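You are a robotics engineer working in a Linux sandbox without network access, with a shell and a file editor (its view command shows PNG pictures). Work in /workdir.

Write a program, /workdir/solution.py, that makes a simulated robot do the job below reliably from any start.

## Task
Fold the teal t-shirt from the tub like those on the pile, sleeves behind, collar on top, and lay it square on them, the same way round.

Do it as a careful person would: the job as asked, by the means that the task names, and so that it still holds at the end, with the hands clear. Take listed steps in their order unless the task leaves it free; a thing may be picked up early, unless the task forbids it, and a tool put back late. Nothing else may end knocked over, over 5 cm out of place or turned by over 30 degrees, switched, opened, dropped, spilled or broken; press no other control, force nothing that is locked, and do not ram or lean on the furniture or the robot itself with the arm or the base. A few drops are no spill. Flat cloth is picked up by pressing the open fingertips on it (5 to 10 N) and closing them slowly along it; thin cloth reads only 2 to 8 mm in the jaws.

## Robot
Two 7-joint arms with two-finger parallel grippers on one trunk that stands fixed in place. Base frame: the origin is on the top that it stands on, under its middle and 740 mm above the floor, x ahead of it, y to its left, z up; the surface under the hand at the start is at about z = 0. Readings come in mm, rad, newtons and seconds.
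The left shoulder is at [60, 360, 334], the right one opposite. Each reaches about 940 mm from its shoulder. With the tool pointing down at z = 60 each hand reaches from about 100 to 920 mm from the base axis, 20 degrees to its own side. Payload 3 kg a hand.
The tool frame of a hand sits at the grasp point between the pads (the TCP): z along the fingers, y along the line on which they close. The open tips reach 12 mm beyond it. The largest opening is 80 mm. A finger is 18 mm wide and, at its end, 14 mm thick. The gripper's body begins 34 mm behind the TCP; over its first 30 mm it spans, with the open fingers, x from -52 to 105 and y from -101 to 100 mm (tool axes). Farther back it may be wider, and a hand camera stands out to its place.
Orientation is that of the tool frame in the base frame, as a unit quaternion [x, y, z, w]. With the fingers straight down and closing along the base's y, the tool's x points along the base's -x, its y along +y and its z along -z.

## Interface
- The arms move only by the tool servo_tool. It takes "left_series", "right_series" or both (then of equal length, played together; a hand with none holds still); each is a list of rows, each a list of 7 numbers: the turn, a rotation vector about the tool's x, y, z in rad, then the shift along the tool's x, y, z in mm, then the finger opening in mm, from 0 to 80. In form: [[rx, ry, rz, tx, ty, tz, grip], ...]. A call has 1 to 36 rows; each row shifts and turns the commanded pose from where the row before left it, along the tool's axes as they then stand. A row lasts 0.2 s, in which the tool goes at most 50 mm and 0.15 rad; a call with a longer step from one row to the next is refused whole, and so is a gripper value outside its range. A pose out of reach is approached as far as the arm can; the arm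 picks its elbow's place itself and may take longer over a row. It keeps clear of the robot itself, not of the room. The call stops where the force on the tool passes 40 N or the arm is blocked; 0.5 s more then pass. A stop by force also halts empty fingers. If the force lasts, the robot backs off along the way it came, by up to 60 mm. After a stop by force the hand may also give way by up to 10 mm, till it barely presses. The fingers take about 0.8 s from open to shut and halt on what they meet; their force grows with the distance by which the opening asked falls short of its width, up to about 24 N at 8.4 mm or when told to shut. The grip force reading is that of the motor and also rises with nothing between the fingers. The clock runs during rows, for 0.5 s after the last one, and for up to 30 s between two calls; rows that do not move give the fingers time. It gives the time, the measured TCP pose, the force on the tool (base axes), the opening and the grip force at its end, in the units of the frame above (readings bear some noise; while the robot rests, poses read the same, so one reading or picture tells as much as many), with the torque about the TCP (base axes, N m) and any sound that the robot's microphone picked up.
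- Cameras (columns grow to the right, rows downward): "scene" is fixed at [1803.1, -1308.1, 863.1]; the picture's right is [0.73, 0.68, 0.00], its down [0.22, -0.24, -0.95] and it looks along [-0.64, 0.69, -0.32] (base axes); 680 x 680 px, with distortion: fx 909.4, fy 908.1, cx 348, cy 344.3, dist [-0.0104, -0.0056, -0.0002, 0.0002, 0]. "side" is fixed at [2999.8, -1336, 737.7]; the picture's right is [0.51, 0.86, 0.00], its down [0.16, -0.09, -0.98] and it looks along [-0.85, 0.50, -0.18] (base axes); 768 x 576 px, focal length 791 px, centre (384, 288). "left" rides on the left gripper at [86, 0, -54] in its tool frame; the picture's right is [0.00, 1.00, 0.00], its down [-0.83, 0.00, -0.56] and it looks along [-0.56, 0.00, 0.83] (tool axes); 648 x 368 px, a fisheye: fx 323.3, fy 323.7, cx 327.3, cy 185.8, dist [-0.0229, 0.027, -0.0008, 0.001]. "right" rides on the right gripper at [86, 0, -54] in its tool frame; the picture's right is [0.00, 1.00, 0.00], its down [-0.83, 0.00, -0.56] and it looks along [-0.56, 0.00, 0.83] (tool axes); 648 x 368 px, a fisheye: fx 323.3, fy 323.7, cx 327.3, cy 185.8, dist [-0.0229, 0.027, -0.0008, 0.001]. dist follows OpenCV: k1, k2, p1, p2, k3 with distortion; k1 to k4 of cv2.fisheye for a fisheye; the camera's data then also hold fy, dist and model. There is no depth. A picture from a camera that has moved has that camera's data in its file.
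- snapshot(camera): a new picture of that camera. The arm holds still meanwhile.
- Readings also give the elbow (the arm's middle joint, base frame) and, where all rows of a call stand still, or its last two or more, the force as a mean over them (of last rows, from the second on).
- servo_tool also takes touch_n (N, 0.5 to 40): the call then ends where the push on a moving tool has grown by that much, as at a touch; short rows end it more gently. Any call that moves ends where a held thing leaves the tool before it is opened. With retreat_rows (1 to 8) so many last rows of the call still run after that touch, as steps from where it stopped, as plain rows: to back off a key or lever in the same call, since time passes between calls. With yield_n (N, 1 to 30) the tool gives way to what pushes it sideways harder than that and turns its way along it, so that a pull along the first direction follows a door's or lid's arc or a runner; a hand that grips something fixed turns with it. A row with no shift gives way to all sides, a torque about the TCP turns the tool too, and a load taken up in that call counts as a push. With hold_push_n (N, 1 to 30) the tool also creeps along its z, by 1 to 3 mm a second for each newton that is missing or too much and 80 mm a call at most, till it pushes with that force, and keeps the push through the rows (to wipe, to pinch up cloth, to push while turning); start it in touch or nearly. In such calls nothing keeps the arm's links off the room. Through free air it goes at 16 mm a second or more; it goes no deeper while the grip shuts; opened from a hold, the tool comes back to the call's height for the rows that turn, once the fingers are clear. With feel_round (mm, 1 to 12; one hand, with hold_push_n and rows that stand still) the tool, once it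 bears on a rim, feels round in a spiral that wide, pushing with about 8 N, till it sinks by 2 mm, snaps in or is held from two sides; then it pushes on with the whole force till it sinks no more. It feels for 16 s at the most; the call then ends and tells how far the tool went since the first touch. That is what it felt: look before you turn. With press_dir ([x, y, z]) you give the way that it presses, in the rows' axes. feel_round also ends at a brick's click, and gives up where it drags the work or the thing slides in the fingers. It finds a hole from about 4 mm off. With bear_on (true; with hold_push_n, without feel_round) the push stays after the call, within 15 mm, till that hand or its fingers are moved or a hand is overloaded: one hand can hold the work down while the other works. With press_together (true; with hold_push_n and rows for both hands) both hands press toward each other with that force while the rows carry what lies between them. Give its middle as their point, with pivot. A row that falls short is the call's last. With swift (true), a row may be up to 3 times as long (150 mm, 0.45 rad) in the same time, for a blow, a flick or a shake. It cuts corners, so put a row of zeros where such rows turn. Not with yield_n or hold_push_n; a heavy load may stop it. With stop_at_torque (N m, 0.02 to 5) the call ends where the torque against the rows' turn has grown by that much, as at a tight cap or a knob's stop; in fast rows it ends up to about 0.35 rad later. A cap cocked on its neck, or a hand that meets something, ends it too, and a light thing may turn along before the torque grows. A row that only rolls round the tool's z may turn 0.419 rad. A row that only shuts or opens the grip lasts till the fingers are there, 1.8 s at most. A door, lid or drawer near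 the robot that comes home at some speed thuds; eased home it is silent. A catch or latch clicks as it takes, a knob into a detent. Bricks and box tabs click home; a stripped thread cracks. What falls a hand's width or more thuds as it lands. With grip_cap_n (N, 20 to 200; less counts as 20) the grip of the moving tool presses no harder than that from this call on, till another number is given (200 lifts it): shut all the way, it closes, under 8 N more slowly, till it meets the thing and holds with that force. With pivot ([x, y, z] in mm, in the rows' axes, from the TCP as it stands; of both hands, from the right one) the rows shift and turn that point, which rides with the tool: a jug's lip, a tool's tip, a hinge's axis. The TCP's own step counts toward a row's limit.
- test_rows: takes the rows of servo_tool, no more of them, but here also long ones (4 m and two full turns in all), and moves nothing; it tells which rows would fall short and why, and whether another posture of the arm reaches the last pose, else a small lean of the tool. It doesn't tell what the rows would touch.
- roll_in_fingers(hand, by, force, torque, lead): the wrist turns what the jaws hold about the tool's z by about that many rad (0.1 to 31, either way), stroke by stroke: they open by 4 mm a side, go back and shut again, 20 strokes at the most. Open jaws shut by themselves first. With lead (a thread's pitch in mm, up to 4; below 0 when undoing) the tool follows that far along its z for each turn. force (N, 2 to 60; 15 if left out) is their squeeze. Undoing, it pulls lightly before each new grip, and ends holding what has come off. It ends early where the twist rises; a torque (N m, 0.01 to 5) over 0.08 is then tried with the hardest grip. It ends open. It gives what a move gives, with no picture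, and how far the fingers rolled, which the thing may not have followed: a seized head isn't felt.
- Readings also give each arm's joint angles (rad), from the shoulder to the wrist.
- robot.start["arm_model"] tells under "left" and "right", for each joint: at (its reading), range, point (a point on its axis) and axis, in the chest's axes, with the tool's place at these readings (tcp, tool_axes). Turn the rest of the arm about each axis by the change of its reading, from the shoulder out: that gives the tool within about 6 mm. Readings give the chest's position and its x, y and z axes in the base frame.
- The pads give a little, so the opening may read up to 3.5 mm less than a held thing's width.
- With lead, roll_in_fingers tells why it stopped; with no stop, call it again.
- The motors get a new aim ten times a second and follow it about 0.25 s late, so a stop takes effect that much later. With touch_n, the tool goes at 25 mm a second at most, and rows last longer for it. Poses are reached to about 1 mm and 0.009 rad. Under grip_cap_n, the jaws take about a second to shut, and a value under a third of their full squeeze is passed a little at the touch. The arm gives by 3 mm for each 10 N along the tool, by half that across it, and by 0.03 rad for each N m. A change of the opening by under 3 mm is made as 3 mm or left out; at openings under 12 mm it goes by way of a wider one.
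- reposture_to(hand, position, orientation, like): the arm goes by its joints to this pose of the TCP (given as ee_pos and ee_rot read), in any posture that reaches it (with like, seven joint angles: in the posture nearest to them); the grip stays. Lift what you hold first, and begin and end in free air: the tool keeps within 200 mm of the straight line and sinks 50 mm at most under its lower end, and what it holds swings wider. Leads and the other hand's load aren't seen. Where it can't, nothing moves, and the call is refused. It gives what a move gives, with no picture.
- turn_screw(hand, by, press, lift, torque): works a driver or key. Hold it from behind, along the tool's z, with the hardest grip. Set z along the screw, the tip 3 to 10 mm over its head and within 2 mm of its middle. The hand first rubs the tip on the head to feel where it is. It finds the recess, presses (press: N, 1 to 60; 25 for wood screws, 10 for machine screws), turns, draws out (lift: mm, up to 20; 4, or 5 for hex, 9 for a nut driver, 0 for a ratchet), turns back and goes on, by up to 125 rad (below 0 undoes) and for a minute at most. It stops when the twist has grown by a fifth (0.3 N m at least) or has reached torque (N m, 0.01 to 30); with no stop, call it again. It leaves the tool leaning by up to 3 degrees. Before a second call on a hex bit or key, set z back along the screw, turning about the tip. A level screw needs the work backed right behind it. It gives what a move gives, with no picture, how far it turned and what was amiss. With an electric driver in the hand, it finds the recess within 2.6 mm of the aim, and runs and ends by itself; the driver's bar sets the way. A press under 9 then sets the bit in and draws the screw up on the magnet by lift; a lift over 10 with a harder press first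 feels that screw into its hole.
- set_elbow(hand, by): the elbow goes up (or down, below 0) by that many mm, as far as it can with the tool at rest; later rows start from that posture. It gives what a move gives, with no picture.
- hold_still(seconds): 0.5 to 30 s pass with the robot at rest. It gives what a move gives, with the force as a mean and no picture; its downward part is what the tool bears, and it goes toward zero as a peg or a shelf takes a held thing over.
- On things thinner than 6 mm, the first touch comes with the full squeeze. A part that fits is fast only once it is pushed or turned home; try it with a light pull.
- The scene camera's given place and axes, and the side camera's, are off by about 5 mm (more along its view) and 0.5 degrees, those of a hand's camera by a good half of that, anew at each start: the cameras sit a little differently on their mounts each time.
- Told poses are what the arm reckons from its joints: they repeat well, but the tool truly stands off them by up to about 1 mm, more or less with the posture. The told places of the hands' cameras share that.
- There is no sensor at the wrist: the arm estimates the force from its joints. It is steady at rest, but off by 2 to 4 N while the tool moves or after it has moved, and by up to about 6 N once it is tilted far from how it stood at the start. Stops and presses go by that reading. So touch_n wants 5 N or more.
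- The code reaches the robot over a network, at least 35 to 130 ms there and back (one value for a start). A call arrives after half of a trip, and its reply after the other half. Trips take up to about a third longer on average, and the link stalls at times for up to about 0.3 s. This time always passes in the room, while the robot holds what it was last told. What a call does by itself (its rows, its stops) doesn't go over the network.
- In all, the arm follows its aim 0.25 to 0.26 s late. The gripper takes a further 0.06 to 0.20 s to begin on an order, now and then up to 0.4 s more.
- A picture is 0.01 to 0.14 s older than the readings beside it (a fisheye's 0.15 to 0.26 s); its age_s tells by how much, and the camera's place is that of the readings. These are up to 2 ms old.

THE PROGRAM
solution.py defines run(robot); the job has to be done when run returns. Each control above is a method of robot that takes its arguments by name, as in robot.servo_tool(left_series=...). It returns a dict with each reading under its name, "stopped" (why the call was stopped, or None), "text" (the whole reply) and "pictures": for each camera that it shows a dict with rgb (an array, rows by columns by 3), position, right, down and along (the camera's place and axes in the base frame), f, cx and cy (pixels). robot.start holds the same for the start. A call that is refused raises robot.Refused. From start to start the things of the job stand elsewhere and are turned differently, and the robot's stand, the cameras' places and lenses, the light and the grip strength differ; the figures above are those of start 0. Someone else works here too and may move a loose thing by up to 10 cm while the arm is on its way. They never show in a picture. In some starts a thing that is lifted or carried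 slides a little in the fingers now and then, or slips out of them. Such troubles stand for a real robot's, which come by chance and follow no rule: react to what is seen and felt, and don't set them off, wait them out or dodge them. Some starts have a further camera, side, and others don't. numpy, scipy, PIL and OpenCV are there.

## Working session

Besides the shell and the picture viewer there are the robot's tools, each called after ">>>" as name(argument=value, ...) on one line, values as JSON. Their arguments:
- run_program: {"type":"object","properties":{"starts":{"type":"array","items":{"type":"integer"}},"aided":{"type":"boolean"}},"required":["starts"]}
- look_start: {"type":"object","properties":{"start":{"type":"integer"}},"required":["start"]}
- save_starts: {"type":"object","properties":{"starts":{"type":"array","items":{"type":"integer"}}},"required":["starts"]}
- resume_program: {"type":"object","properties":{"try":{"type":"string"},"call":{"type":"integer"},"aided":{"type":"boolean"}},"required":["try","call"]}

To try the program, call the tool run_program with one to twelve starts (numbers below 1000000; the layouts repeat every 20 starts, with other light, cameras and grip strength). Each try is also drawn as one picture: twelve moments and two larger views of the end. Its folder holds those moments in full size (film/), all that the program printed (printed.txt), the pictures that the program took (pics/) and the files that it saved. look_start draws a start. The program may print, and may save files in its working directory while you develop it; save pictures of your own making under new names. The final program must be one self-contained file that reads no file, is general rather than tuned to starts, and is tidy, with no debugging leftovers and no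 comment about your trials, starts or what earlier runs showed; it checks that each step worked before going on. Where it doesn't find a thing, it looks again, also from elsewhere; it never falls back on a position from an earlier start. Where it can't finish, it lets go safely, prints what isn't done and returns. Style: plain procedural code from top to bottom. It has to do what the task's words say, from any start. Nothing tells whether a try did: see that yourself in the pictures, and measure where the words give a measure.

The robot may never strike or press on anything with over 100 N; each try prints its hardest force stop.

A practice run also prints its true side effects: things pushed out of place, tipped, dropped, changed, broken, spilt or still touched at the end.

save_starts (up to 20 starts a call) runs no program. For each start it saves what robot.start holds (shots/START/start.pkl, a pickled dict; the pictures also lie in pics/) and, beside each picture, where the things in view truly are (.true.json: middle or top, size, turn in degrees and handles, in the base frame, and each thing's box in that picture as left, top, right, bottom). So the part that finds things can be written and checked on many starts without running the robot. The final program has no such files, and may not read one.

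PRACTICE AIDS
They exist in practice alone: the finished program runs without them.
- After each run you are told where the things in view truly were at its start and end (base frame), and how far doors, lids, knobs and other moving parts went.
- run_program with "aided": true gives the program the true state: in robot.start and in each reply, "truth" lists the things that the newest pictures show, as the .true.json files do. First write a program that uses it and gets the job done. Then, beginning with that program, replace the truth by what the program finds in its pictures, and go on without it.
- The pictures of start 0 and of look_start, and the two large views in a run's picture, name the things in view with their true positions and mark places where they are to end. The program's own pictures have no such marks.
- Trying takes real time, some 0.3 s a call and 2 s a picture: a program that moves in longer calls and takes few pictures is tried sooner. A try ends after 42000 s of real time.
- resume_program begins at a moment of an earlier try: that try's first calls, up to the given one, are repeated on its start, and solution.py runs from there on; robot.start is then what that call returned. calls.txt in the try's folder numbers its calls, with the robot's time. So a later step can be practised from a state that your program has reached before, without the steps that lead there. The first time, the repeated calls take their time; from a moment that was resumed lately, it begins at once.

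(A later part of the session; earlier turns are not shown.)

```bash
cd /workdir && wc -l dev/final.py && sed -n 1,460p dev/final.py
```

```text
898 dev/final.py
"""Folds the loose t-shirt like those on the pile and lays it on them.

The shirt is lifted by its cuffs and laid out, flung flat by its hem, and folded under along both sides.
The strip is then lifted by its middle, so that it hangs doubled, and laid on the pile.
Lengths are in mm and angles in degrees. A frame is an origin and the direction from hem to neck.
"""
import cv2
import numpy as np
from scipy import ndimage
from scipy.spatial.transform import Rotation as Rot

HANDS = ("left", "right")
SIDE = {"left": 1, "right": -1}
OTHER = {"left": "right", "right": "left"}
UP = np.array([0.0, 0, 1])
DOWN = Rot.from_quat([0, 1, 0, 0])

# The robot's shape: shoulders, upright posts (place, radius), links, and balls that enclose an arm.
SHOULDER = {"left": np.array([60.0, 360, 334]), "right": np.array([60.0, -360, 334])}
POSTS = [(SHOULDER["left"][:2], 90), (SHOULDER["right"][:2], 90), (np.zeros(2), 65)]
UPPER_ARM, FOREARM, WRIST_NEAR, WRIST_FAR = 326.6, 392.8, 255, 700
BALL_RADII = np.array([80, 80, 80, 68, 32, 32, 57, 88, 52, 52, 43, 43, 34.0])

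# The gripper's shape, in tool axes.
CAMERA_AT = np.array([86.0, 0, -54])
HAND_BALLS = np.array([[0, 60, -70], [0, -60, -70], [80, 0, -55.0]])
BODY = np.array([[x, y, -34.0] for x in (-52, 0, 45) for y in (-100, -50, 0, 50, 100)]
                + [[x, y, z] for x, z in ((75, -34.0), (105, -34.0), (105, -64.0)) for y in (-30, 0, 30)])
BACK = np.array([[-52.0, y, z] for y in (-100, -50, 0, 50, 100) for z in (-34, -80, -125)])

# Pictures are turned into maps of the table on this grid.
CELL = 2.0
GRID = np.stack(np.meshgrid(np.arange(80, 860, CELL), np.arange(-760, 860, CELL), indexing="ij"), -1)

# The flat shirt's outline as (distance from the hem, distance from the midline).
TOP_EDGE = [(406, 0), (408, 25), (419, 46), (401, 70), (372, 145), (345, 190)]
HALF_OUTLINE = TOP_EDGE + [(255, 185), (240, 165), (0, 160)]
OUTLINE = np.array(HALF_OUTLINE + [(u, -v) for u, v in HALF_OUTLINE[:0:-1]], float)
SLEEVE_REACH = 238
HEAP_AREA, PRINT_AREA = 55000, 2500
TUB_HEIGHT = 72

# The hands' path for the fling, one point a row: (distance short of its end, height).
FLING = [(209, 454), (241, 439), (96, 435), (30, 404), (111, 464), (247, 414),
         (300, 410), (244, 402), (169, 278), (108, 144), (54, 95), (0, 45)]

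# Distances from the midline at which the cloth is pinched. The second side fold ends up wider than the first.
HEM_LANE, SHOULDER_LANE, STRIP_LANE = 74, {1: 81, -1: 73}, 44
OPENING, FOUR_LAYERS = 40, 4.6

# How far the hands lean apart to pinch the strip, and to carry it: leaning further swings its folded sides inward.
PINCH_SPLAY, CARRY_SPLAY = 16, 24

MARGINS, MOST_STRAIN, MOST_JUT = (25, 55, 85, 120), 25, 22
PILE_EYE = 520
MOST_ROUNDS, LAST_RESTART, LAST_ROUND = 10, 420, 680

state = {}


class Trouble(Exception):
    """A step did not work."""


# ---------------------------------------------------------------- geometry

def unit(v):
    return np.asarray(v, float) / (np.linalg.norm(v, axis=-1, keepdims=True) + 1e-9)


def across(v):
    """The direction a quarter turn to the left of v."""
    return np.array([-v[1], v[0]])


def heading(v):
    return np.degrees(np.arctan2(v[1], v[0]))


def direction(angle):
    return np.array([np.cos(np.radians(angle)), np.sin(np.radians(angle))])


def local(points, frame):
    """Table points as (distance along the frame, distance to its right)."""
    origin, axis = frame
    return np.stack([(points - origin) @ axis, (origin - points) @ across(axis)], -1)


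def world(u, v, frame):
    origin, axis = frame
    return origin + u * axis - v * across(axis)


def upright(yaw):
    """Fingers down, closing along heading yaw + 90, with the camera at heading yaw + 180."""
    return Rot.from_euler("z", yaw, degrees=True) * DOWN


def pitched(yaw, pitch):
    """Upright, with the fingertips swung toward the camera's side."""
    return upright(yaw) * Rot.from_euler("y", pitch, degrees=True)


def yaw_of(hand, rot):
    """The yaw of an orientation without its lean, within half a turn of the hand's usual one."""
    quat = (rot * DOWN.inv()).as_quat()
    usual = -70 * SIDE[hand]
    return (np.degrees(2 * np.arctan2(quat[2], quat[3])) - usual + 180) % 360 - 180 + usual


def between(hand, first, last, count):
    """count + 1 orientations from first to last, turning the way round that the wrist allows."""
    yaws = [yaw_of(hand, rot) for rot in (first, last)]
    tilts = [(rot * upright(yaw).inv()).as_rotvec() for rot, yaw in zip((first, last), yaws)]
    return Rot.from_rotvec(np.linspace(*tilts, count + 1)) * upright(np.linspace(*yaws, count + 1)[:, None])


# ---------------------------------------------------------------- postures

def arm_balls(hand, pos, rots):
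    """For each orientation, the centres of the balls round the arm and the distance from shoulder to wrist."""
    axes = rots.as_matrix().reshape(-1, 3, 3)
    axis = axes[:, :, 2]
    shoulder, top = SHOULDER[hand], pos - 207 * axis
    inward = unit(shoulder - top - ((shoulder - top) * axis).sum(1, keepdims=True) * axis)
    wrist = top + 88 * inward
    span = np.linalg.norm(wrist - shoulder, axis=1, keepdims=True)
    ahead = (wrist - shoulder) / span
    foot = np.minimum((span ** 2 + UPPER_ARM ** 2 - FOREARM ** 2) / (2 * span), UPPER_ARM)
    height = np.sqrt(np.maximum(UPPER_ARM ** 2 - foot ** 2, 0))
    elbow = shoulder + foot * ahead + height * unit(UP - ahead[:, 2:] * ahead)
    balls = [shoulder + (elbow - shoulder) * t for t in (0, 0.5, 1)]
    balls += [elbow + (wrist - elbow) * t + bulge * np.cross(axis, inward)
              for t, bulge in ((0.3, 0), (0.6, 70), (0.8, 70), (1, 70), (1, 0))]
    balls += [top + d * axis for d in (-30, 50)] + [pos + axes @ centre for centre in HAND_BALLS]
    return np.stack(balls, 1), span[:, 0]


def strain(pos, rots, span):
    """How far each orientation is from being easy to reach and clear of the table and the things on it."""
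    cost = np.maximum(WRIST_NEAR - span, 0) + 2 * np.maximum(span - WRIST_FAR, 0)
    points = pos + np.einsum("nij,kj->nki", rots.as_matrix().reshape(-1, 3, 3), BODY)
    cost += 3 * np.maximum(16 - points[..., 2], 0).max(1)
    for low, high, top in state["boxes"].values():
        depth = np.minimum((points[..., :2] - low).min(-1), (high - points[..., :2]).min(-1))
        cost += 3 * np.maximum(np.minimum(depth + 15, top + 10 - points[..., 2]), 0).max(1)
    for post, radius in POSTS:
        cost += 3 * np.maximum(radius + 10 - np.linalg.norm(points[..., :2] - post, axis=-1), 0).max(1)
    return cost


def crowding(pos, rots, balls, other_pos, other_rot, other_balls, margin):
    """How far each of one arm's orientations is from being clear of the other arm."""
    gaps = np.linalg.norm(balls[:, :, None] - other_balls, axis=-1) - BALL_RADII[:, None] - BALL_RADII
    depth = margin - gaps.min((1, 2))
    mine, other = rots.as_matrix().reshape(-1, 3, 3), other_rot.as_matrix().reshape(-1, 3, 3)
    for shift, a, b in ((pos - other_pos, mine, other), (other_pos - pos, other, mine)):
        points = (shift + BACK @ a.transpose(0, 2, 1)) @ b
        inside = np.minimum(points - [-56, -102, -130], [105, 102, -20] - points).min(-1)
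        depth = np.maximum(depth, 5 * inside.max(1))
    return np.maximum(depth, 0)


def lean(places, margin=MARGINS[0], level=False, splay=0):
    """The least leaning orientations that suit {hand: (position, yaw or fixed orientation)}, and their strain.

    margin is the room to leave between the arms; level keeps both fingertips equally high;
    splay is a wished lean toward the camera's side."""
    steps = np.arange(-48, 49, 4.0)
    pitch, roll = (a.ravel() for a in np.meshgrid(steps, [0.0] if level else steps[2:-2]))
    tilts = Rot.from_rotvec(np.c_[roll, pitch, 0 * roll], degrees=True)
    arms, costs = {}, {}
    for hand in HANDS:
        pos, aim = np.asarray(places[hand][0], float), places[hand][1]
        fixed = isinstance(aim, Rot)
        rots = Rot.concatenate([aim]) if fixed else upright(aim) * tilts
        balls, span = arm_balls(hand, pos, rots)
        arms[hand] = (pos, rots, balls)
        costs[hand] = np.zeros(1) if fixed else 0.01 * ((pitch + splay) ** 2 + roll ** 2) + strain(pos, rots, span)
    best = {hand: int(costs[hand].argmin()) for hand in HANDS}
    for hand, weight in (("left", 0.15), ("right", 1), ("left", 1), ("right", 1)):
        (pos, rots, balls), chosen = arms[OTHER[hand]], best[OTHER[hand]]
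        crowds = crowding(*arms[hand], pos, rots[chosen], balls[chosen], margin)
        best[hand] = int((costs[hand] + weight * crowds).argmin())
        crowd = crowds[best[hand]]
        if not crowd and weight == 1:
            break
    return {h: arms[h][1][best[h]] for h in HANDS}, crowd + sum(costs[h][best[h]] for h in HANDS)


# ---------------------------------------------------------------- moving

def note(reply):
    """Keeps the robot's readings and each hand's pose."""
    state["reply"] = reply
    for hand in HANDS:
        state[hand] = (np.array(reply[hand + "_ee_pos"], float), Rot.from_quat(reply[hand + "_ee_rot"]))
    return reply


def at(hand):
    return state[hand][0]


def width(hand):
    return state["reply"][hand + "_grip_width"]


def holding(hand):
    return state["grip"][hand] == 0 and 1 < width(hand) < 22


def rows_of(hand, track):
    """The rows that lead the hand through a list of (position, orientation, opening)."""
    rows, (pos, rot) = [], state[hand]
    for to_pos, to_rot, grip in track:
        turn, shift = (rot.inv() * to_rot).as_rotvec(), rot.inv().apply(to_pos - pos)
        rows.append([*turn.tolist(), *shift.tolist(), float(grip)])
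        pos, rot = to_pos, to_rot
    return rows


def send(tracks, **options):
    """Plays the hands' tracks to their end or to an awaited touch; returns False if the arms block each other."""
    rows = {hand: rows_of(hand, track) for hand, track in tracks.items()}
    state["grip"].update({hand: track[-1][2] for hand, track in tracks.items()})
    for i in range(0, max(map(len, rows.values())), 36):
        reply = note(state["robot"].servo_tool(**{h + "_series": rows[h][i:i + 36] for h in rows}, **options))
        if "near the other arm" in (reply["stopped"] or ""):
            return False
        if reply["stopped"] and "touch_n" in options:
            break
        if reply["stopped"]:
            raise Trouble("a move " + reply["stopped"])
        if any("out of reach" in key for key in reply):
            raise Trouble("a move fell short")
    return True


def tracks_of(legs, margin):
    """Each leg maps hands to (position, yaw or orientation, opening); None or nothing keeps a value.

    A leg may also give the longest "step" of a row, its least number of "rows", "level" and "splay"."""
    now = {h: (*state[h], state["grip"][h]) for h in HANDS}
    tracks = {h: [] for h in HANDS if any(h in leg for leg in legs)}
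    for leg in legs:
        goal, count, step = {}, leg.get("rows", 1), leg.get("step", 47)
        for h in HANDS:
            pos, aim, grip = (*leg.get(h, ()), None, None, None)[:3]
            if aim is None:
                aim = now[h][1] if pos is None else yaw_of(h, now[h][1])
            goal[h] = [now[h][0] if pos is None else np.array(pos, float), aim, now[h][2] if grip is None else grip]
        for h, rot in lean(goal, margin, leg.get("level", False), leg.get("splay", 0))[0].items():
            goal[h][1] = rot
        for h in tracks:
            rots = between(h, now[h][1], goal[h][1], 12)
            turn = 12 * (rots[:-1].inv() * rots[1:]).magnitude().max()
            count = max(count, np.linalg.norm(goal[h][0] - now[h][0]) / step, turn / (0.42 if step > 50 else 0.14))
        count = int(np.ceil(count))
        for h in tracks:
            rots, line = between(h, now[h][1], goal[h][1], count), np.linspace(now[h][0], goal[h][0], count + 1)
            tracks[h] += [(line[k], rots[k], goal[h][2]) for k in range(1, count + 1)]
        now = goal
    return tracks


def in_reach(tracks):
    samples = {h: track[::-((len(track) + 35) // 36)][::-1] for h, track in tracks.items()}
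    reply = state["robot"].test_rows(**{h + "_series": rows_of(h, track) for h, track in samples.items()})
    return not any("fall short" in key for key in reply)


def go(*legs, **options):
    """Moves along the legs, with the arms leaning further apart if need be."""
    for margin in MARGINS:
        tracks = tracks_of(legs, margin)
        if in_reach(tracks) and send(tracks, **options):
            return
    raise Trouble("a move was out of the arms' reach")


def carry(*legs, **options):
    go(*legs, **options)
    if not all(map(holding, HANDS)):
        raise Trouble("the shirt slipped out of the fingers")


def set_fingers(opening, hands=HANDS):
    send({h: [(*state[h], opening)] for h in hands})


def parked(hand):
    return {hand: ([380, 480 * SIDE[hand], 420], -90 * SIDE[hand], 80)}


def raised(by, hands=HANDS):
    return {h: (at(h) + by * UP,) for h in hands}


def pair(centre, z, half, line=90, step=47):
    """A leg that sets the hands side by side, cameras outward; line is the heading from the right to the left."""
    return {h: ([*(centre + SIDE[h] * half * direction(line)), z], line - 90 - 90 * SIDE[h])
            for h in HANDS} | {"step": step}


def pair_of(left, right):
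    """The centre, half span and line of two hands' places."""
    left, right = left[:2], right[:2]
    return (left + right) / 2, np.linalg.norm(left - right) / 2, (heading(left - right) + 90) % 360 - 90


def follow(end, way, path, half, line, step=35):
    """Legs for both hands along (distance short of the end, height) points."""
    return [pair(end - way * short, z, half, line, step) for short, z in path]


def untangle():
    """Legs that lift the hands off the table and bring them side by side."""
    legs = [{h: ([*at(h)[:2], max(at(h)[2], 130)],) for h in HANDS}] if min(at(h)[2] for h in HANDS) < 125 else []
    centre, _, line = pair_of(at("left"), at("right"))
    if abs(line - 90) > 45:
        legs += [pair(centre, 260, 230, 45 + line / 2), pair(np.array([430, centre[1] / 2]), 330, 280)]
    return legs


# ---------------------------------------------------------------- seeing

def picture_from(eye, hand="right", park=True):
    """A picture that looks down from eye; park first takes the other hand out of the view."""
    rot = pitched(180, 24)
    leg = {hand: (np.asarray(eye, float) - rot.apply(CAMERA_AT), rot, 80)}
    go(*(untangle() + [leg | parked(OTHER[hand])] if park else [leg]), {"rows": 2})
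    return state["robot"].snapshot(camera=hand)["pictures"][hand]


def top_view(pic, z):
    """A hand camera's picture as a map of the level z, and where that map isn't hidden by the fingers."""
    rays = np.dstack([GRID, np.full(GRID.shape[:2], z)]) - pic["position"]
    x, y, depth = (rays @ np.asarray(pic[axis], float) for axis in ("right", "down", "along"))
    radius = np.hypot(x, y) + 1e-9
    angle = np.arctan2(radius, depth)
    scale = angle * np.polyval([*pic["dist"][3::-1], 1], angle ** 2) / radius
    pixels = np.dstack([pic["cx"] + pic["f"] * x * scale, pic["cy"] + pic["fy"] * y * scale]).astype(np.float32)
    clear = np.full(pic["rgb"].shape[:2], 255, np.uint8)
    clear[255:, :235] = clear[255:, 420:] = 0
    view = cv2.remap(pic["rgb"], pixels, None, cv2.INTER_LINEAR).astype(np.float32)
    return view, cv2.remap(clear, pixels, None, cv2.INTER_NEAREST) > 0


def teal(view):
    red, green, blue = np.moveaxis(cv2.GaussianBlur(view, (0, 0), 0.8), -1, 0)
    return ((green - red) / (red + green + blue + 15) > 0.05) & (blue < 1.3 * green)


def area(mask):
    return mask.sum() * CELL ** 2


def middle_of(mask):
    return GRID[mask].mean(0)


def bounds(mask):
    return GRID[mask].min(0), GRID[mask].max(0)


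def patches(mask, least):
    """The mask's filled patches of more than that area, largest first."""
    labels, _ = ndimage.label(ndimage.binary_opening(ndimage.binary_fill_holes(
        ndimage.binary_closing(mask, iterations=2))))
    areas = np.bincount(labels.ravel())[1:] * CELL ** 2
    return [labels == i + 1 for i in np.argsort(-areas) if areas[i] > least]


def hull_of(mask):
    corners = cv2.convexHull(np.argwhere(mask)[:, ::-1].astype(np.int32))
    return cv2.fillConvexPoly(np.zeros(mask.shape, np.uint8), corners, 1) > 0


def squareness(mask):
    """The share of its enclosing rectangle that a patch's hull fills."""
    size = cv2.minAreaRect(GRID[mask].astype(np.float32))[1]
    return area(hull_of(mask)) / ((size[0] + CELL) * (size[1] + CELL))


def extreme(mask, way):
    points = GRID[mask]
    reach = points @ unit(way)
    return points[reach > reach.max() - 2].mean(0)


def outer(points, u, side):
    """How far the cloth reaches to one side of its frame's axis, at the distance u along it."""
    return (points[abs(points[:, 0] - u) < 8, 1] * side).max(initial=0)


def find_things(pic):
    """The patches of the mat, the tub and the pile, or None if one of them or the loose shirt isn't seen."""
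    view, valid = top_view(pic, 0.0)
    x, y = np.moveaxis(GRID, -1, 0)
    smooth = cv2.GaussianBlur(view, (0, 0), 1.5) + 4
    table = np.median(smooth[valid & (x < 300) & (abs(y) < 450)], axis=0)
    red, _, blue = np.moveaxis(smooth / table, -1, 0)
    mats = patches(valid & (red < 0.72 * blue) & (red < 0.9), 100000)
    shirts = sorted(patches(teal(view) & valid, 15000), key=squareness)
    if not mats or len(shirts) != 2 or squareness(shirts[1]) < 0.88:
        return None
    mat = mats[0] & (mats[0].sum(1, keepdims=True) * CELL > 200) & (mats[0].sum(0) * CELL > 200)
    if not mat.any():
        return None
    pile, (low, high) = hull_of(shirts[1]), bounds(mat)
    white = valid & (x > low[0] - 30) & (x < high[0]) & ~pile & (blue > 1.3) & (red > 0.9)
    tubs = patches(ndimage.binary_opening(white, iterations=2), 25000)
    if not tubs:
        return None
    return mat, min(tubs, key=lambda tub: np.linalg.norm(middle_of(tub) - middle_of(mat))), pile


def pile_middle():
    low, high, _ = state["boxes"]["pile"]
    return (low + high) / 2


def shirt_in(pic, z=4.0):
    """The loose shirt's patch. Also keeps track of the pile, and of how much of the shirt's print shows."""
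    view, valid = top_view(pic, z)
    cloth = teal(view) & valid
    for patch in map(hull_of, patches(cloth, 15000)):
        like_pile = abs(area(patch) / state["pile area"] - 1) < 0.15 and squareness(patch) > 0.88
        if like_pile and np.linalg.norm(middle_of(patch) - pile_middle()) < 130:
            state["boxes"]["pile"] = (*bounds(patch), state["top"])
    low, high, _ = state["boxes"]["pile"]
    on_pile = ((GRID > low - 22) & (GRID < high + 8)).all(-1)
    shirts = patches(cloth & ~on_pile & (GRID[..., 0] < state["edge"] + 40), 12000)
    if not shirts:
        return None
    state["print"] = area(shirts[0] & ~cloth)
    return shirts[0]


def look(height=700, z=4.0):
    """The loose shirt's patch, seen from above the mat or else from beside that place."""
    x, y = state["centre"]
    for eye in ([x, min(y, 100), height], [x - 60, y - 120, 700], [x - 60, y + 60, 660]):
        shirt = shirt_in(picture_from(eye), z)
        if shirt is not None:
            return shirt
    raise Trouble("the shirt isn't in view")


def look_at_pile(z, aside=0):
    """The patch of the pile with whatever lies on it, and the patch of red print on top, seen from above."""
    for shift in ([20, aside], [-30, aside + 60]):
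        view, valid = top_view(picture_from([*(pile_middle() + shift), PILE_EYE]), z)
        near = [p for p in patches(teal(view) & valid, 15000) if np.linalg.norm(middle_of(p) - pile_middle()) < 130]
        if near:
            mark = ndimage.binary_erosion(hull_of(near[0]), iterations=6) & (view[..., 0] > 1.6 * view[..., 1])
            if area(mark) > 300:
                return near[0], mark
```

```bash
cd /workdir && sed -n 460,920p dev/final.py
```

```text
                return near[0], mark
    raise Trouble("the pile's top isn't in view")


def fit_shirt(mask):
    """The frame and the length of the flat outline that covers the patch best, and how well it does (up to 1)."""
    small = np.pad(mask[::2, ::2].astype(np.float32) * 2 - 1, 85, constant_values=-1)
    best = (-np.inf,)
    for angle in range(0, 360, 3):
        axis = direction(angle)
        corners = np.array([world(u - 210, v, (np.zeros(2), axis)) for u, v in OUTLINE]) / (2 * CELL) + 85
        stamp = np.zeros((171, 171), np.float32)
        cv2.fillPoly(stamp, [np.round(corners[:, ::-1] * 8).astype(np.int32)], 1, shift=3)
        _, score, _, (j, i) = cv2.minMaxLoc(cv2.matchTemplate(small, stamp, cv2.TM_CCORR))
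        best = max(best, (score / stamp.sum(), tuple(GRID[2 * i, 2 * j] - 210 * axis), tuple(axis)))
    frame = (np.array(best[1]), np.array(best[2]))
    points = local(GRID[mask], frame)

    lanes = np.arange(-120, 121, 4)
    top = np.array([points[abs(points[:, 1] - v) < 2.5, 0].max(initial=0) for v in lanes])
    us, vs = np.array(TOP_EDGE).T
    shift = min(range(-30, 31, 2),
                key=lambda d: np.polyfit(lanes, top - np.interp(abs(lanes - d), vs, us), 1, full=True)[1].sum())
    neck = world(top[abs(lanes - shift) < 60].max(), shift, frame)

    band = points[points[:, 0] < points[:, 0].min() + 90]
    hem = world(np.percentile(points[abs(points[:, 1]) < 100, 0], 0.5) - 2, band[:, 1].mean(), frame)
    return (hem, unit(neck - hem)), np.linalg.norm(neck - hem), best[0]


# ---------------------------------------------------------------- taking hold

def clearance(points):
    """How far the points are from the table's far edge, the robot, the tub and the pile."""
    gaps = [state["edge"] + 40 - points[..., 0]]
    gaps += [np.linalg.norm(points - post, axis=-1) - radius for post, radius in POSTS]
    gaps += [np.maximum(low - points, points - high).max(-1) for low, high, _ in state["boxes"].values()]
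    return np.min(gaps, 0)


def spot(mask, wish, closing):
    """The place nearest to the wished one at which the hand has room and both open fingers rest on the cloth."""
    depth = cv2.distanceTransform(mask.astype(np.uint8), cv2.DIST_L2, 5) * CELL
    points = GRID[mask]
    cells = [(points + way * closing * (OPENING / 2 + 1) - GRID[0, 0]) / CELL for way in (1, -1)]
    under = np.min([ndimage.map_coordinates(depth, cell.T, order=1) for cell in cells], 0)
    cost = np.linalg.norm(points - wish, axis=1) + 4 * np.maximum(6 - under, 0)
    if not state["on pile"]:
        cost += 10 * np.maximum(30 - clearance(points), 0)
    return points[cost.argmin()]


def pinch(spots, *approach, opening=OPENING, push=7, splay=0):
    """Presses the open fingers on the cloth at {hand: (place, yaw)} and shuts them; tells whether all hold it."""
    floor = state["top"] + 6 if state["on pile"] else 0
    above, near, on = ({h: ([*xy, floor + z], yaw, opening) for h, (xy, yaw) in spots.items()} | {"splay": splay}
                       for z in (120, 46, 18))
    go(*approach, above, near | {"level": True}, on | {"level": True, "rows": 2})
    grips = [opening] * (8 if state["on pile"] else 4) + [0]
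    send({h: [(*state[h], grip) for grip in grips] for h in spots}, hold_push_n=push, grip_cap_n=20)
    if all(map(holding, spots)):
        return True
    set_fingers(opening, spots)
    go(above)
    return False


def pinch_pair(left, right, **options):
    centre, half, line = pair_of(left, right)
    approach = pair(centre, 260, 230, 45 + line / 2) if abs(line - 90) > 45 else pair(centre, 280, max(half, 140), line)
    return pinch({"left": (left, line - 180), "right": (right, line)}, approach, **options)


def tip_grasp(hand, tip, outward, inset):
    """The strain, place and yaw of the easiest pinch that sweeps a tip's cloth outward against the other finger."""
    choices = [(np.inf, tuple(tip), -90 * SIDE[hand])]
    for swing in (-36, -24, -12, 0, 12):
        xy = tip - inset * direction(outward + swing)
        for yaw in outward + swing + np.arange(-450, 451, 180):
            wrist_turn = yaw - heading(xy - SHOULDER[hand][:2]) + 45 * SIDE[hand]
            if abs(wrist_turn) < 145 and abs(yaw + 70 * SIDE[hand]) < 170:
                cost = lean({hand: ([*xy, 15], yaw), OTHER[hand]: state[OTHER[hand]]}, level=True)[1]
                choices.append((cost + 0.2 * abs(swing) + 0.03 * abs(yaw + 90 * SIDE[hand]), tuple(xy), yaw))
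    return min(choices)


def take_by_cuffs(mask):
    """Takes the tips at the ends of the heap's longest extent: the far one with the right hand, then the near one.

    Where the right hand can't get at the far tip, the left first draws it to that side."""
    axis = max(range(5, 71, 2), key=lambda angle: np.ptp(GRID[mask] @ direction(angle)))
    outward, inset = axis - 38, 5
    near, far = extreme(mask, -direction(axis - 5)), extreme(mask, direction(outward))
    aside = near + min(np.linalg.norm(far - near), 240) * direction(-15)
    aside[0] = min(aside[0], state["edge"] - 10)
    for _ in range(5):
        hand, (cost, *grasp) = "right", tip_grasp("right", far, outward, inset)
        if cost > 28:
            go({"right": ([430, -250, 400], 90)})
            hand, (cost, *grasp) = "left", tip_grasp("left", far, outward, inset)
        if not pinch({hand: grasp}):
            inset += 5
        elif hand == "right":
            go(raised(45, [hand]), {hand: ([*aside, 80], pitched(90, -35))})
            break
        else:
            far, outward = aside - [0, 15], -30
            go(raised(45, [hand]), {hand: ([*aside, 80],)}, {hand: ([*far, 28],)})
            set_fingers(44, [hand])
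        mask = look()
        gap = np.linalg.norm(GRID - far, axis=-1)
        far = extreme(mask & (gap < gap[mask].min() + 50), direction(outward))
    else:
        raise Trouble("the far sleeve couldn't be pinched")
    for inset in (5, 10, 16):
        mask = shirt_in(picture_from([max(near[0] + 20, 410), near[1] + 80, 600], "left", park=False))
        tip = near if mask is None else extreme(mask, -direction(axis - 25))
        if pinch({"left": tip_grasp("left", tip, axis + 167, inset)[1:]}):
            return
    raise Trouble("the near sleeve couldn't be pinched")


def take_by_end(mask, outward, leftward, depth=130, spread=0.7):
    """Pinches the corners of the end that lies outward, the left hand taking the one that lies leftward.

    They are sought within depth of that end; spread weighs how far out to the sides they lie."""
    for attempt in range(3):
        if attempt:
            mask = look_at_pile(state["top"])[0] if state["on pile"] else look()
        reach = GRID @ outward
        end = mask & (reach > reach[mask].max() - depth)
        left, right = (extreme(end, outward + spread * SIDE[h] * leftward) for h in HANDS)
        line = unit(left - right)
        if np.linalg.norm(left - right) < 130:
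            raise Trouble("the shirt's end lies bunched")
        if pinch_pair(spot(mask, left - 10 * line, across(line)), spot(mask, right + 10 * line, across(line))):
            return
    raise Trouble("the shirt's corners couldn't be pinched")


def let_go(way, opening, hands=HANDS):
    """Opens just enough to free a fold, and draws the fingers out of it."""
    set_fingers(opening, hands)
    go(*({h: (at(h) + [*(way * 10), z], state[h][1]) for h in hands} for z in (30, 110)))


def put_down():
    """Lays whatever the hands still hold on the mat, and opens them."""
    hands = [h for h in HANDS if holding(h)]
    idle = [h for h in HANDS if h not in hands]
    try:
        if idle:
            set_fingers(44, idle)
        if len(hands) == 1:
            go(raised(100, idle), parked(idle[0]))
        if hands:
            shift = state["centre"] - np.mean([at(h)[:2] for h in hands], 0)
            go(raised(100, hands), *({h: ([*(at(h)[:2] + shift + [dx, 0]), z],) for h in hands}
                                     for dx, z in ((110, 340), (-30, 95))))
            state["on pile"] = False
    finally:
        set_fingers(44)


# ---------------------------------------------------------------- spreading the shirt out

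def choose_lay(poses, footprint, ahead):
    """Where a lay should end, the way it should run (roughly the heading ahead) and the hands' line for it.

    poses lists (hand, distance short of the end, distance to the left, height) that should be easy to reach;
    footprint is the laid cloth's outline in the same terms."""
    x, y = np.moveaxis(GRID, -1, 0)
    ends = GRID[(abs(y - state["centre"][1]) < 130) & (x < state["edge"] + 20) & (GRID % 10 == 0).all(-1)]
    rim = np.concatenate([np.linspace(a, b, int(np.linalg.norm(b - a) / 50) + 1, endpoint=False)
                          for a, b in zip(footprint, np.roll(footprint, -1, 0))])
    best = (np.inf,)
    for turn in range(-30, 31, 5):
        way, left = direction(ahead + turn), direction(90 + turn)
        room = clearance(ends[:, None] - rim[:, :1] * way + rim[:, 1:] * left).min(1)
        cost = 0.02 * turn ** 2 + 0.04 * np.maximum(35 - room, 0) ** 2
        for hand, short, aside, z in poses:
            xy = ends - short * way + aside * left
            span = np.hypot(np.linalg.norm(xy - SHOULDER[hand][:2], axis=1) - 88, z - 127)
            cost += 0.003 * (np.maximum(290 - span, 0) ** 2 + np.maximum(span - 660, 0) ** 2)
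            cost += 0.005 * np.maximum(250 - np.linalg.norm(xy - SHOULDER[OTHER[hand]][:2], axis=1), 0) ** 2
        if ahead == 0:
            cost += 0.0005 * (ends[:, 0] - state["edge"]) ** 2
        best = min(best, (cost.min(), tuple(ends[cost.argmin()]), turn))
    _, end, turn = best
    return np.array(end), direction(ahead + turn), 90 + turn


def stretch(centre, z, least, most, line):
    """Lifts the shirt to that place and draws the hands apart till it is taut; returns a half span just short of that."""
    carry(raised(60), pair(centre, z, min(least, pair_of(at("left"), at("right"))[1]), line))
    carry(pair(centre, z, most, line, step=6), touch_n=5)
    return pair_of(at("left"), at("right"))[1] - 4


def shake_out():
    """Shakes the held shirt and lays it down toward the robot; returns the way in which its free end lies."""
    poses = [(h, short, aside * SIDE[h], z) for h in HANDS
             for short, aside, z in ((320, 200, 330), (0, 200, 95), (230, 125, 15))]
    footprint = np.array([(-20, 215), (130, 195), (255, 195), (285, -110), (130, -170), (-20, -215)])
    end, way, line = choose_lay(poses, footprint, 180)
    half = stretch(end - 200 * way, 390, 160, 235, line)
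    swings = [(200 + swing, 390) for swing in (80, 80, -50, -80, -80, 50, 80, 80, -50, -80, -80)]
    carry(*follow(end, way, swings, half, line, step=140), swift=True)
    carry(*follow(end, way, [(320, 330), (65, 98), (0, 95)], half, line, step=40))
    set_fingers(44)
    return -way


def take_by_hem(mask, outward, leftward):
    """Takes the hem; where the arms would have to cross for that, first lays it down turned by a quarter."""
    if leftward[1] < -0.3:
        take_by_end(mask, outward, -leftward)
        way = np.array([0, -1.0 if state["centre"][1] > 0 else 1.0])
        end = state["centre"] + [20, 0] + 130 * way
        half = stretch(end - 230 * way, 450, 120, 170, 180)
        carry(*follow(end, way, [(0, 60)], half, 180))
        set_fingers(44)
        mask, outward, leftward = look(), way, direction(0)
    take_by_end(mask, outward, leftward)


def fling():
    """Swings the shirt by its hem so that it lands flat, with its neck toward the robot."""
    poses = [(h, short, 145 * SIDE[h], z) for h in HANDS for short, z in ((300, 410), (30, 404), (0, 45))]
    poses += [(h, short, 75 * SIDE[h] * side, 15) for h in HANDS for short, side in ((-10, 1), (340, -1))]
    end, way, line = choose_lay(poses, OUTLINE - [33, 0], 0)
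    half = stretch(end - 150 * way, 450, 120, 170, line)

    # The lean changes evenly along the swing, so that each point of it takes exactly one row.
    far, near = (lean(leg)[0] for leg in follow(end, way, [(0, 45), (300, 410)], half, line))
    leans = {h: between(h, far[h], near[h], 300) for h in HANDS}
    legs = follow(end, way, FLING, half, line, step=149)
    carry(*(leg | {h: (leg[h][0], leans[h][short]) for h in HANDS} for leg, (short, _) in zip(legs, FLING)), swift=True)
    set_fingers(44)


def spread_out(mask, frame, known):
    """One go at laying the shirt flat and face up; known tells that the frame shows where its hem is."""
    if known:
        take_by_hem(mask, -frame[1], across(frame[1]) * (-1 if state["print"] > PRINT_AREA else 1))
    else:
        if area(mask) < HEAP_AREA:
            take_by_cuffs(mask)
        else:
            take_by_end(mask, direction(180), direction(90), depth=200, spread=1.5)
        outward = shake_out()
        take_by_hem(look(), outward, across(outward))
    fling()


# ---------------------------------------------------------------- folding

def fold_under(mask, frame, length, side):
    """Lifts one side's fold line till the sleeve hangs free, and lays it back with the side and sleeve beneath."""
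    points = local(GRID[mask], frame)
    hem = points[abs(points[:, 1] - side * HEM_LANE) < 24, 0].min(initial=np.inf)
    if abs(hem) > 40:
        raise Trouble("the hem doesn't lie straight")
    far, near = world(hem + 18, side * HEM_LANE, frame), world(length - 44, side * SHOULDER_LANE[side], frame)
    out = -side * across(frame[1])
    if not pinch_pair(*((far, near) if out[1] > 0 else (near, far))):
        return False
    centre, half, line = pair_of(at("left"), at("right"))
    high = SLEEVE_REACH - SHOULDER_LANE[side] + 28
    carry(*follow(centre, out, [(10, 35), (high - 22, high), (high - 16, high + 3)], half + 2, line), {"rows": 2},
          *follow(centre, out, [(high - 22, high - 26), (15, 36), (0, 30)], half + 2, line, step=25))
    let_go(out, 26)
    return True


def fold_sides(mask, frame, length):
    """Folds both sides under; returns the strip's frame and length."""
    stations = np.arange(30, 370, 10)
    for side in (1, -1):
        if not fold_under(mask, frame, length, side) and not fold_under(look(), frame, length, side):
            raise Trouble("a side's fold line couldn't be pinched")
        mask = look(700 if side > 0 else 560, 8.0)
        points = local(GRID[mask], frame)
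        edge = np.array([outer(points, u, side) for u in stations])
        if edge.min() < 55 or edge.max() > 115:
            raise Trouble("a side didn't fold straight")
    slope, offset = np.polyfit(stations, [(outer(points, u, 1) - outer(points, u, -1)) / 2 for u in stations], 1)
    origin = world(0, offset, frame)
    frame = (origin, unit(world(100, offset + 100 * slope, frame) - origin))
    return frame, local(GRID[mask], frame)[:, 0].max()


def measure_pile():
    """The pile's frame, from its middle toward its collar, and its length and width."""
    patch, mark = look_at_pile(state["top"] - 8)
    centre, _, angle = cv2.minAreaRect(GRID[patch].astype(np.float32))
    sides = [direction(angle + turn) for turn in (0, 90, 180, 270)]
    frame = (np.array(centre), max(sides, key=lambda way: way @ (centre - middle_of(mark))))
    state["boxes"]["pile"] = (*bounds(patch), state["top"])
    return frame, np.ptp(local(GRID[patch], frame), axis=0) + 1


def take_strip(frame, u):
    """Pinches all layers of the strip at the distance u from its hem."""
    spots = {h: world(u, SIDE[h] * STRIP_LANE, frame) for h in HANDS}
    if not any(pinch_pair(*spots.values(), opening=44, push=push, splay=PINCH_SPLAY) for push in (8, 10)):
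        raise Trouble("the folded strip couldn't be pinched")
    for hand in HANDS:
        for further in (6, 12):
            if not holding(hand) or width(hand) < FOUR_LAYERS:
                set_fingers(44, [hand])
                place = world(u, SIDE[hand] * (STRIP_LANE + further), frame)
                pinch({hand: (place, yaw_of(hand, state[hand][1]))}, opening=44, push=10, splay=PINCH_SPLAY)
        if not holding(hand) or width(hand) < FOUR_LAYERS:
            raise Trouble("the fingers missed the strip's lower layers")


def lay_on_pile(strip, length, pile, size):
    """Lifts the strip so that it hangs doubled, and lays it on the pile.

    Where the left arm can't reach that far, it lets go short of the place and the right hand draws the shirt on,
    along the line from the shirt's middle to its grip, so that the shirt doesn't turn."""
    hang, top, way = size[0] - 6, state["top"], -pile[1]
    take_strip(strip, length - hang - 10)
    centre, half, line = pair_of(at("left"), at("right"))
    place = world(15 - size[0] / 2, local(centre, strip)[1], pile)
    draw = unit(place - half * across(way) - pile[0])

    # The hanging ends first brush the pile's near edge, so that they trail flat.
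    high = top + hang + 24
    path = [(hang + 25, high), (hang + 25, high - 20), (hang - 15, high - 36), (15, top + 36), (0, top + 31)]
    for short in range(0, 150, 10):
        over, *down = follow(place - short * draw, way, path, half + 1, heading(way) + 90, 42)
        aloft = (pair(centre, high, half + 1, line), over, {"rows": 3}, *down[:2])
        legs = [leg | {"splay": CARRY_SPLAY} for leg in aloft] + [leg | {"splay": PINCH_SPLAY} for leg in down[2:]]
        easy = lean(legs[-1], splay=PINCH_SPLAY)[1] < MOST_STRAIN
        if easy and any(in_reach(tracks_of(legs, margin)) for margin in MARGINS):
            break
    else:
        raise Trouble("the pile is out of the left arm's reach")
    carry(*legs)
    state["on pile"] = True
    if short:
        let_go(way, 32, ["left"])
        go({"right": (at("right") + [*(short * draw), 3], state["right"][1]), "step": 12})
    let_go(way, 32, ["right"] if short else HANDS)
    go(pair(pile[0] + [-40, 100], 300, 140))


def check_stack(pile, size):
    """Checks that the folded shirt lies within the pile's edges, with its print at the far end like theirs."""
    patch, mark = look_at_pile(state["top"] + 10)
    jut = (abs(local(GRID[patch], pile)).max(0) - size / 2).max()
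    if jut > MOST_JUT:
        raise Trouble(f"the folded shirt juts out over the pile by {jut:.0f} mm")
    if local(GRID[mark], pile)[:, 0].max() > -30:
        raise Trouble("the folded shirt doesn't cover the pile")


def fold_and_stack(mask, frame, length):
    strip, length = fold_sides(mask, frame, length)
    pile, size = measure_pile()
    if pile[1][0] > -0.7:
        raise Trouble("the pile's collar doesn't face the robot")
    lay_on_pile(strip, length, pile, size)
    check_stack(pile, size)


# ---------------------------------------------------------------- the job

def survey():
    """Finds the mat, the tub and the pile."""
    for eye in ([480, 90, 700], [430, 180, 700], [530, -120, 700]):
        things = find_things(picture_from(eye))
        if things:
            break
    else:
        raise Trouble("the shirt, the tub, the mat and the pile weren't all found")
    mat, tub, pile = things
    (low, high), mat_corner = bounds(tub), bounds(mat)[1]

    # The tub's near wall may lie in shade and be missing from its patch.
    low[1] = np.clip(mat_corner[1] + 18, low[1] - 40, low[1] - 10)
    state["boxes"]["tub"] = (low, high, TUB_HEIGHT)
    state["edge"] = mat_corner[0]
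    state["centre"] = np.array([state["edge"] - 190, (low[1] + bounds(pile)[1][1]) / 2])

    # The pile's height follows from how far its print, which lies a little below its top, shifts between two views.
    state["boxes"]["pile"] = (*bounds(pile), 0)
    views = [(middle_of(look_at_pile(0, aside)[1])[1], at("right")[1]) for aside in (200, -20)]
    shift, baseline = np.subtract(*views)
    state["top"] = PILE_EYE * shift / (shift - baseline) + 3
    state["boxes"]["pile"] = (*bounds(pile), state["top"])
    state["pile area"] = area(pile)


def take_off_pile():
    take_by_end(look_at_pile(state["top"])[0], direction(180), direction(90), depth=90, spread=1.5)
    state["on pile"] = False
    shake_out()


def work():
    """Spreads, folds and stacks the shirt, starting over where a step fails; returns what is left undone, if anything."""
    undone, known = "the shirt isn't folded", False
    for _ in range(MOST_ROUNDS):
        if state["reply"]["time_s"] > (LAST_RESTART if state["on pile"] else LAST_ROUND):
            break
        try:
            if state["on pile"]:
                take_off_pile()
            mask = look()
            frame, length, fit = fit_shirt(mask)
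            if fit > 0.82 and length > 398 and frame[1][0] < -0.85 and state["print"] > PRINT_AREA:
                fold_and_stack(mask, frame, length)
                return None
            undone, known = "the shirt didn't come to lie flat, so it isn't folded", fit > 0.55 and not known
            spread_out(mask, frame, known)
        except Trouble as trouble:
            undone = f"the shirt isn't folded neatly on the pile: {trouble}"
            print("A step failed:", trouble)
            put_down()
    return undone


def run(robot):
    state.update({"robot": robot, "boxes": {}, "grip": dict.fromkeys(HANDS, 80), "on pile": False})
    note(robot.start)
    try:
        survey()
        undone = work()
    except (Trouble, robot.Refused) as trouble:
        undone = f"the shirt isn't folded neatly on the pile: {trouble}"
    try:
        set_fingers(60)
        go(*untangle(), parked("left") | parked("right"))
    except (Trouble, robot.Refused) as trouble:
        print("The hands couldn't be withdrawn:", trouble)
    print(f"Not done: {undone}" if undone else "The shirt is folded and lies on the pile.")
```

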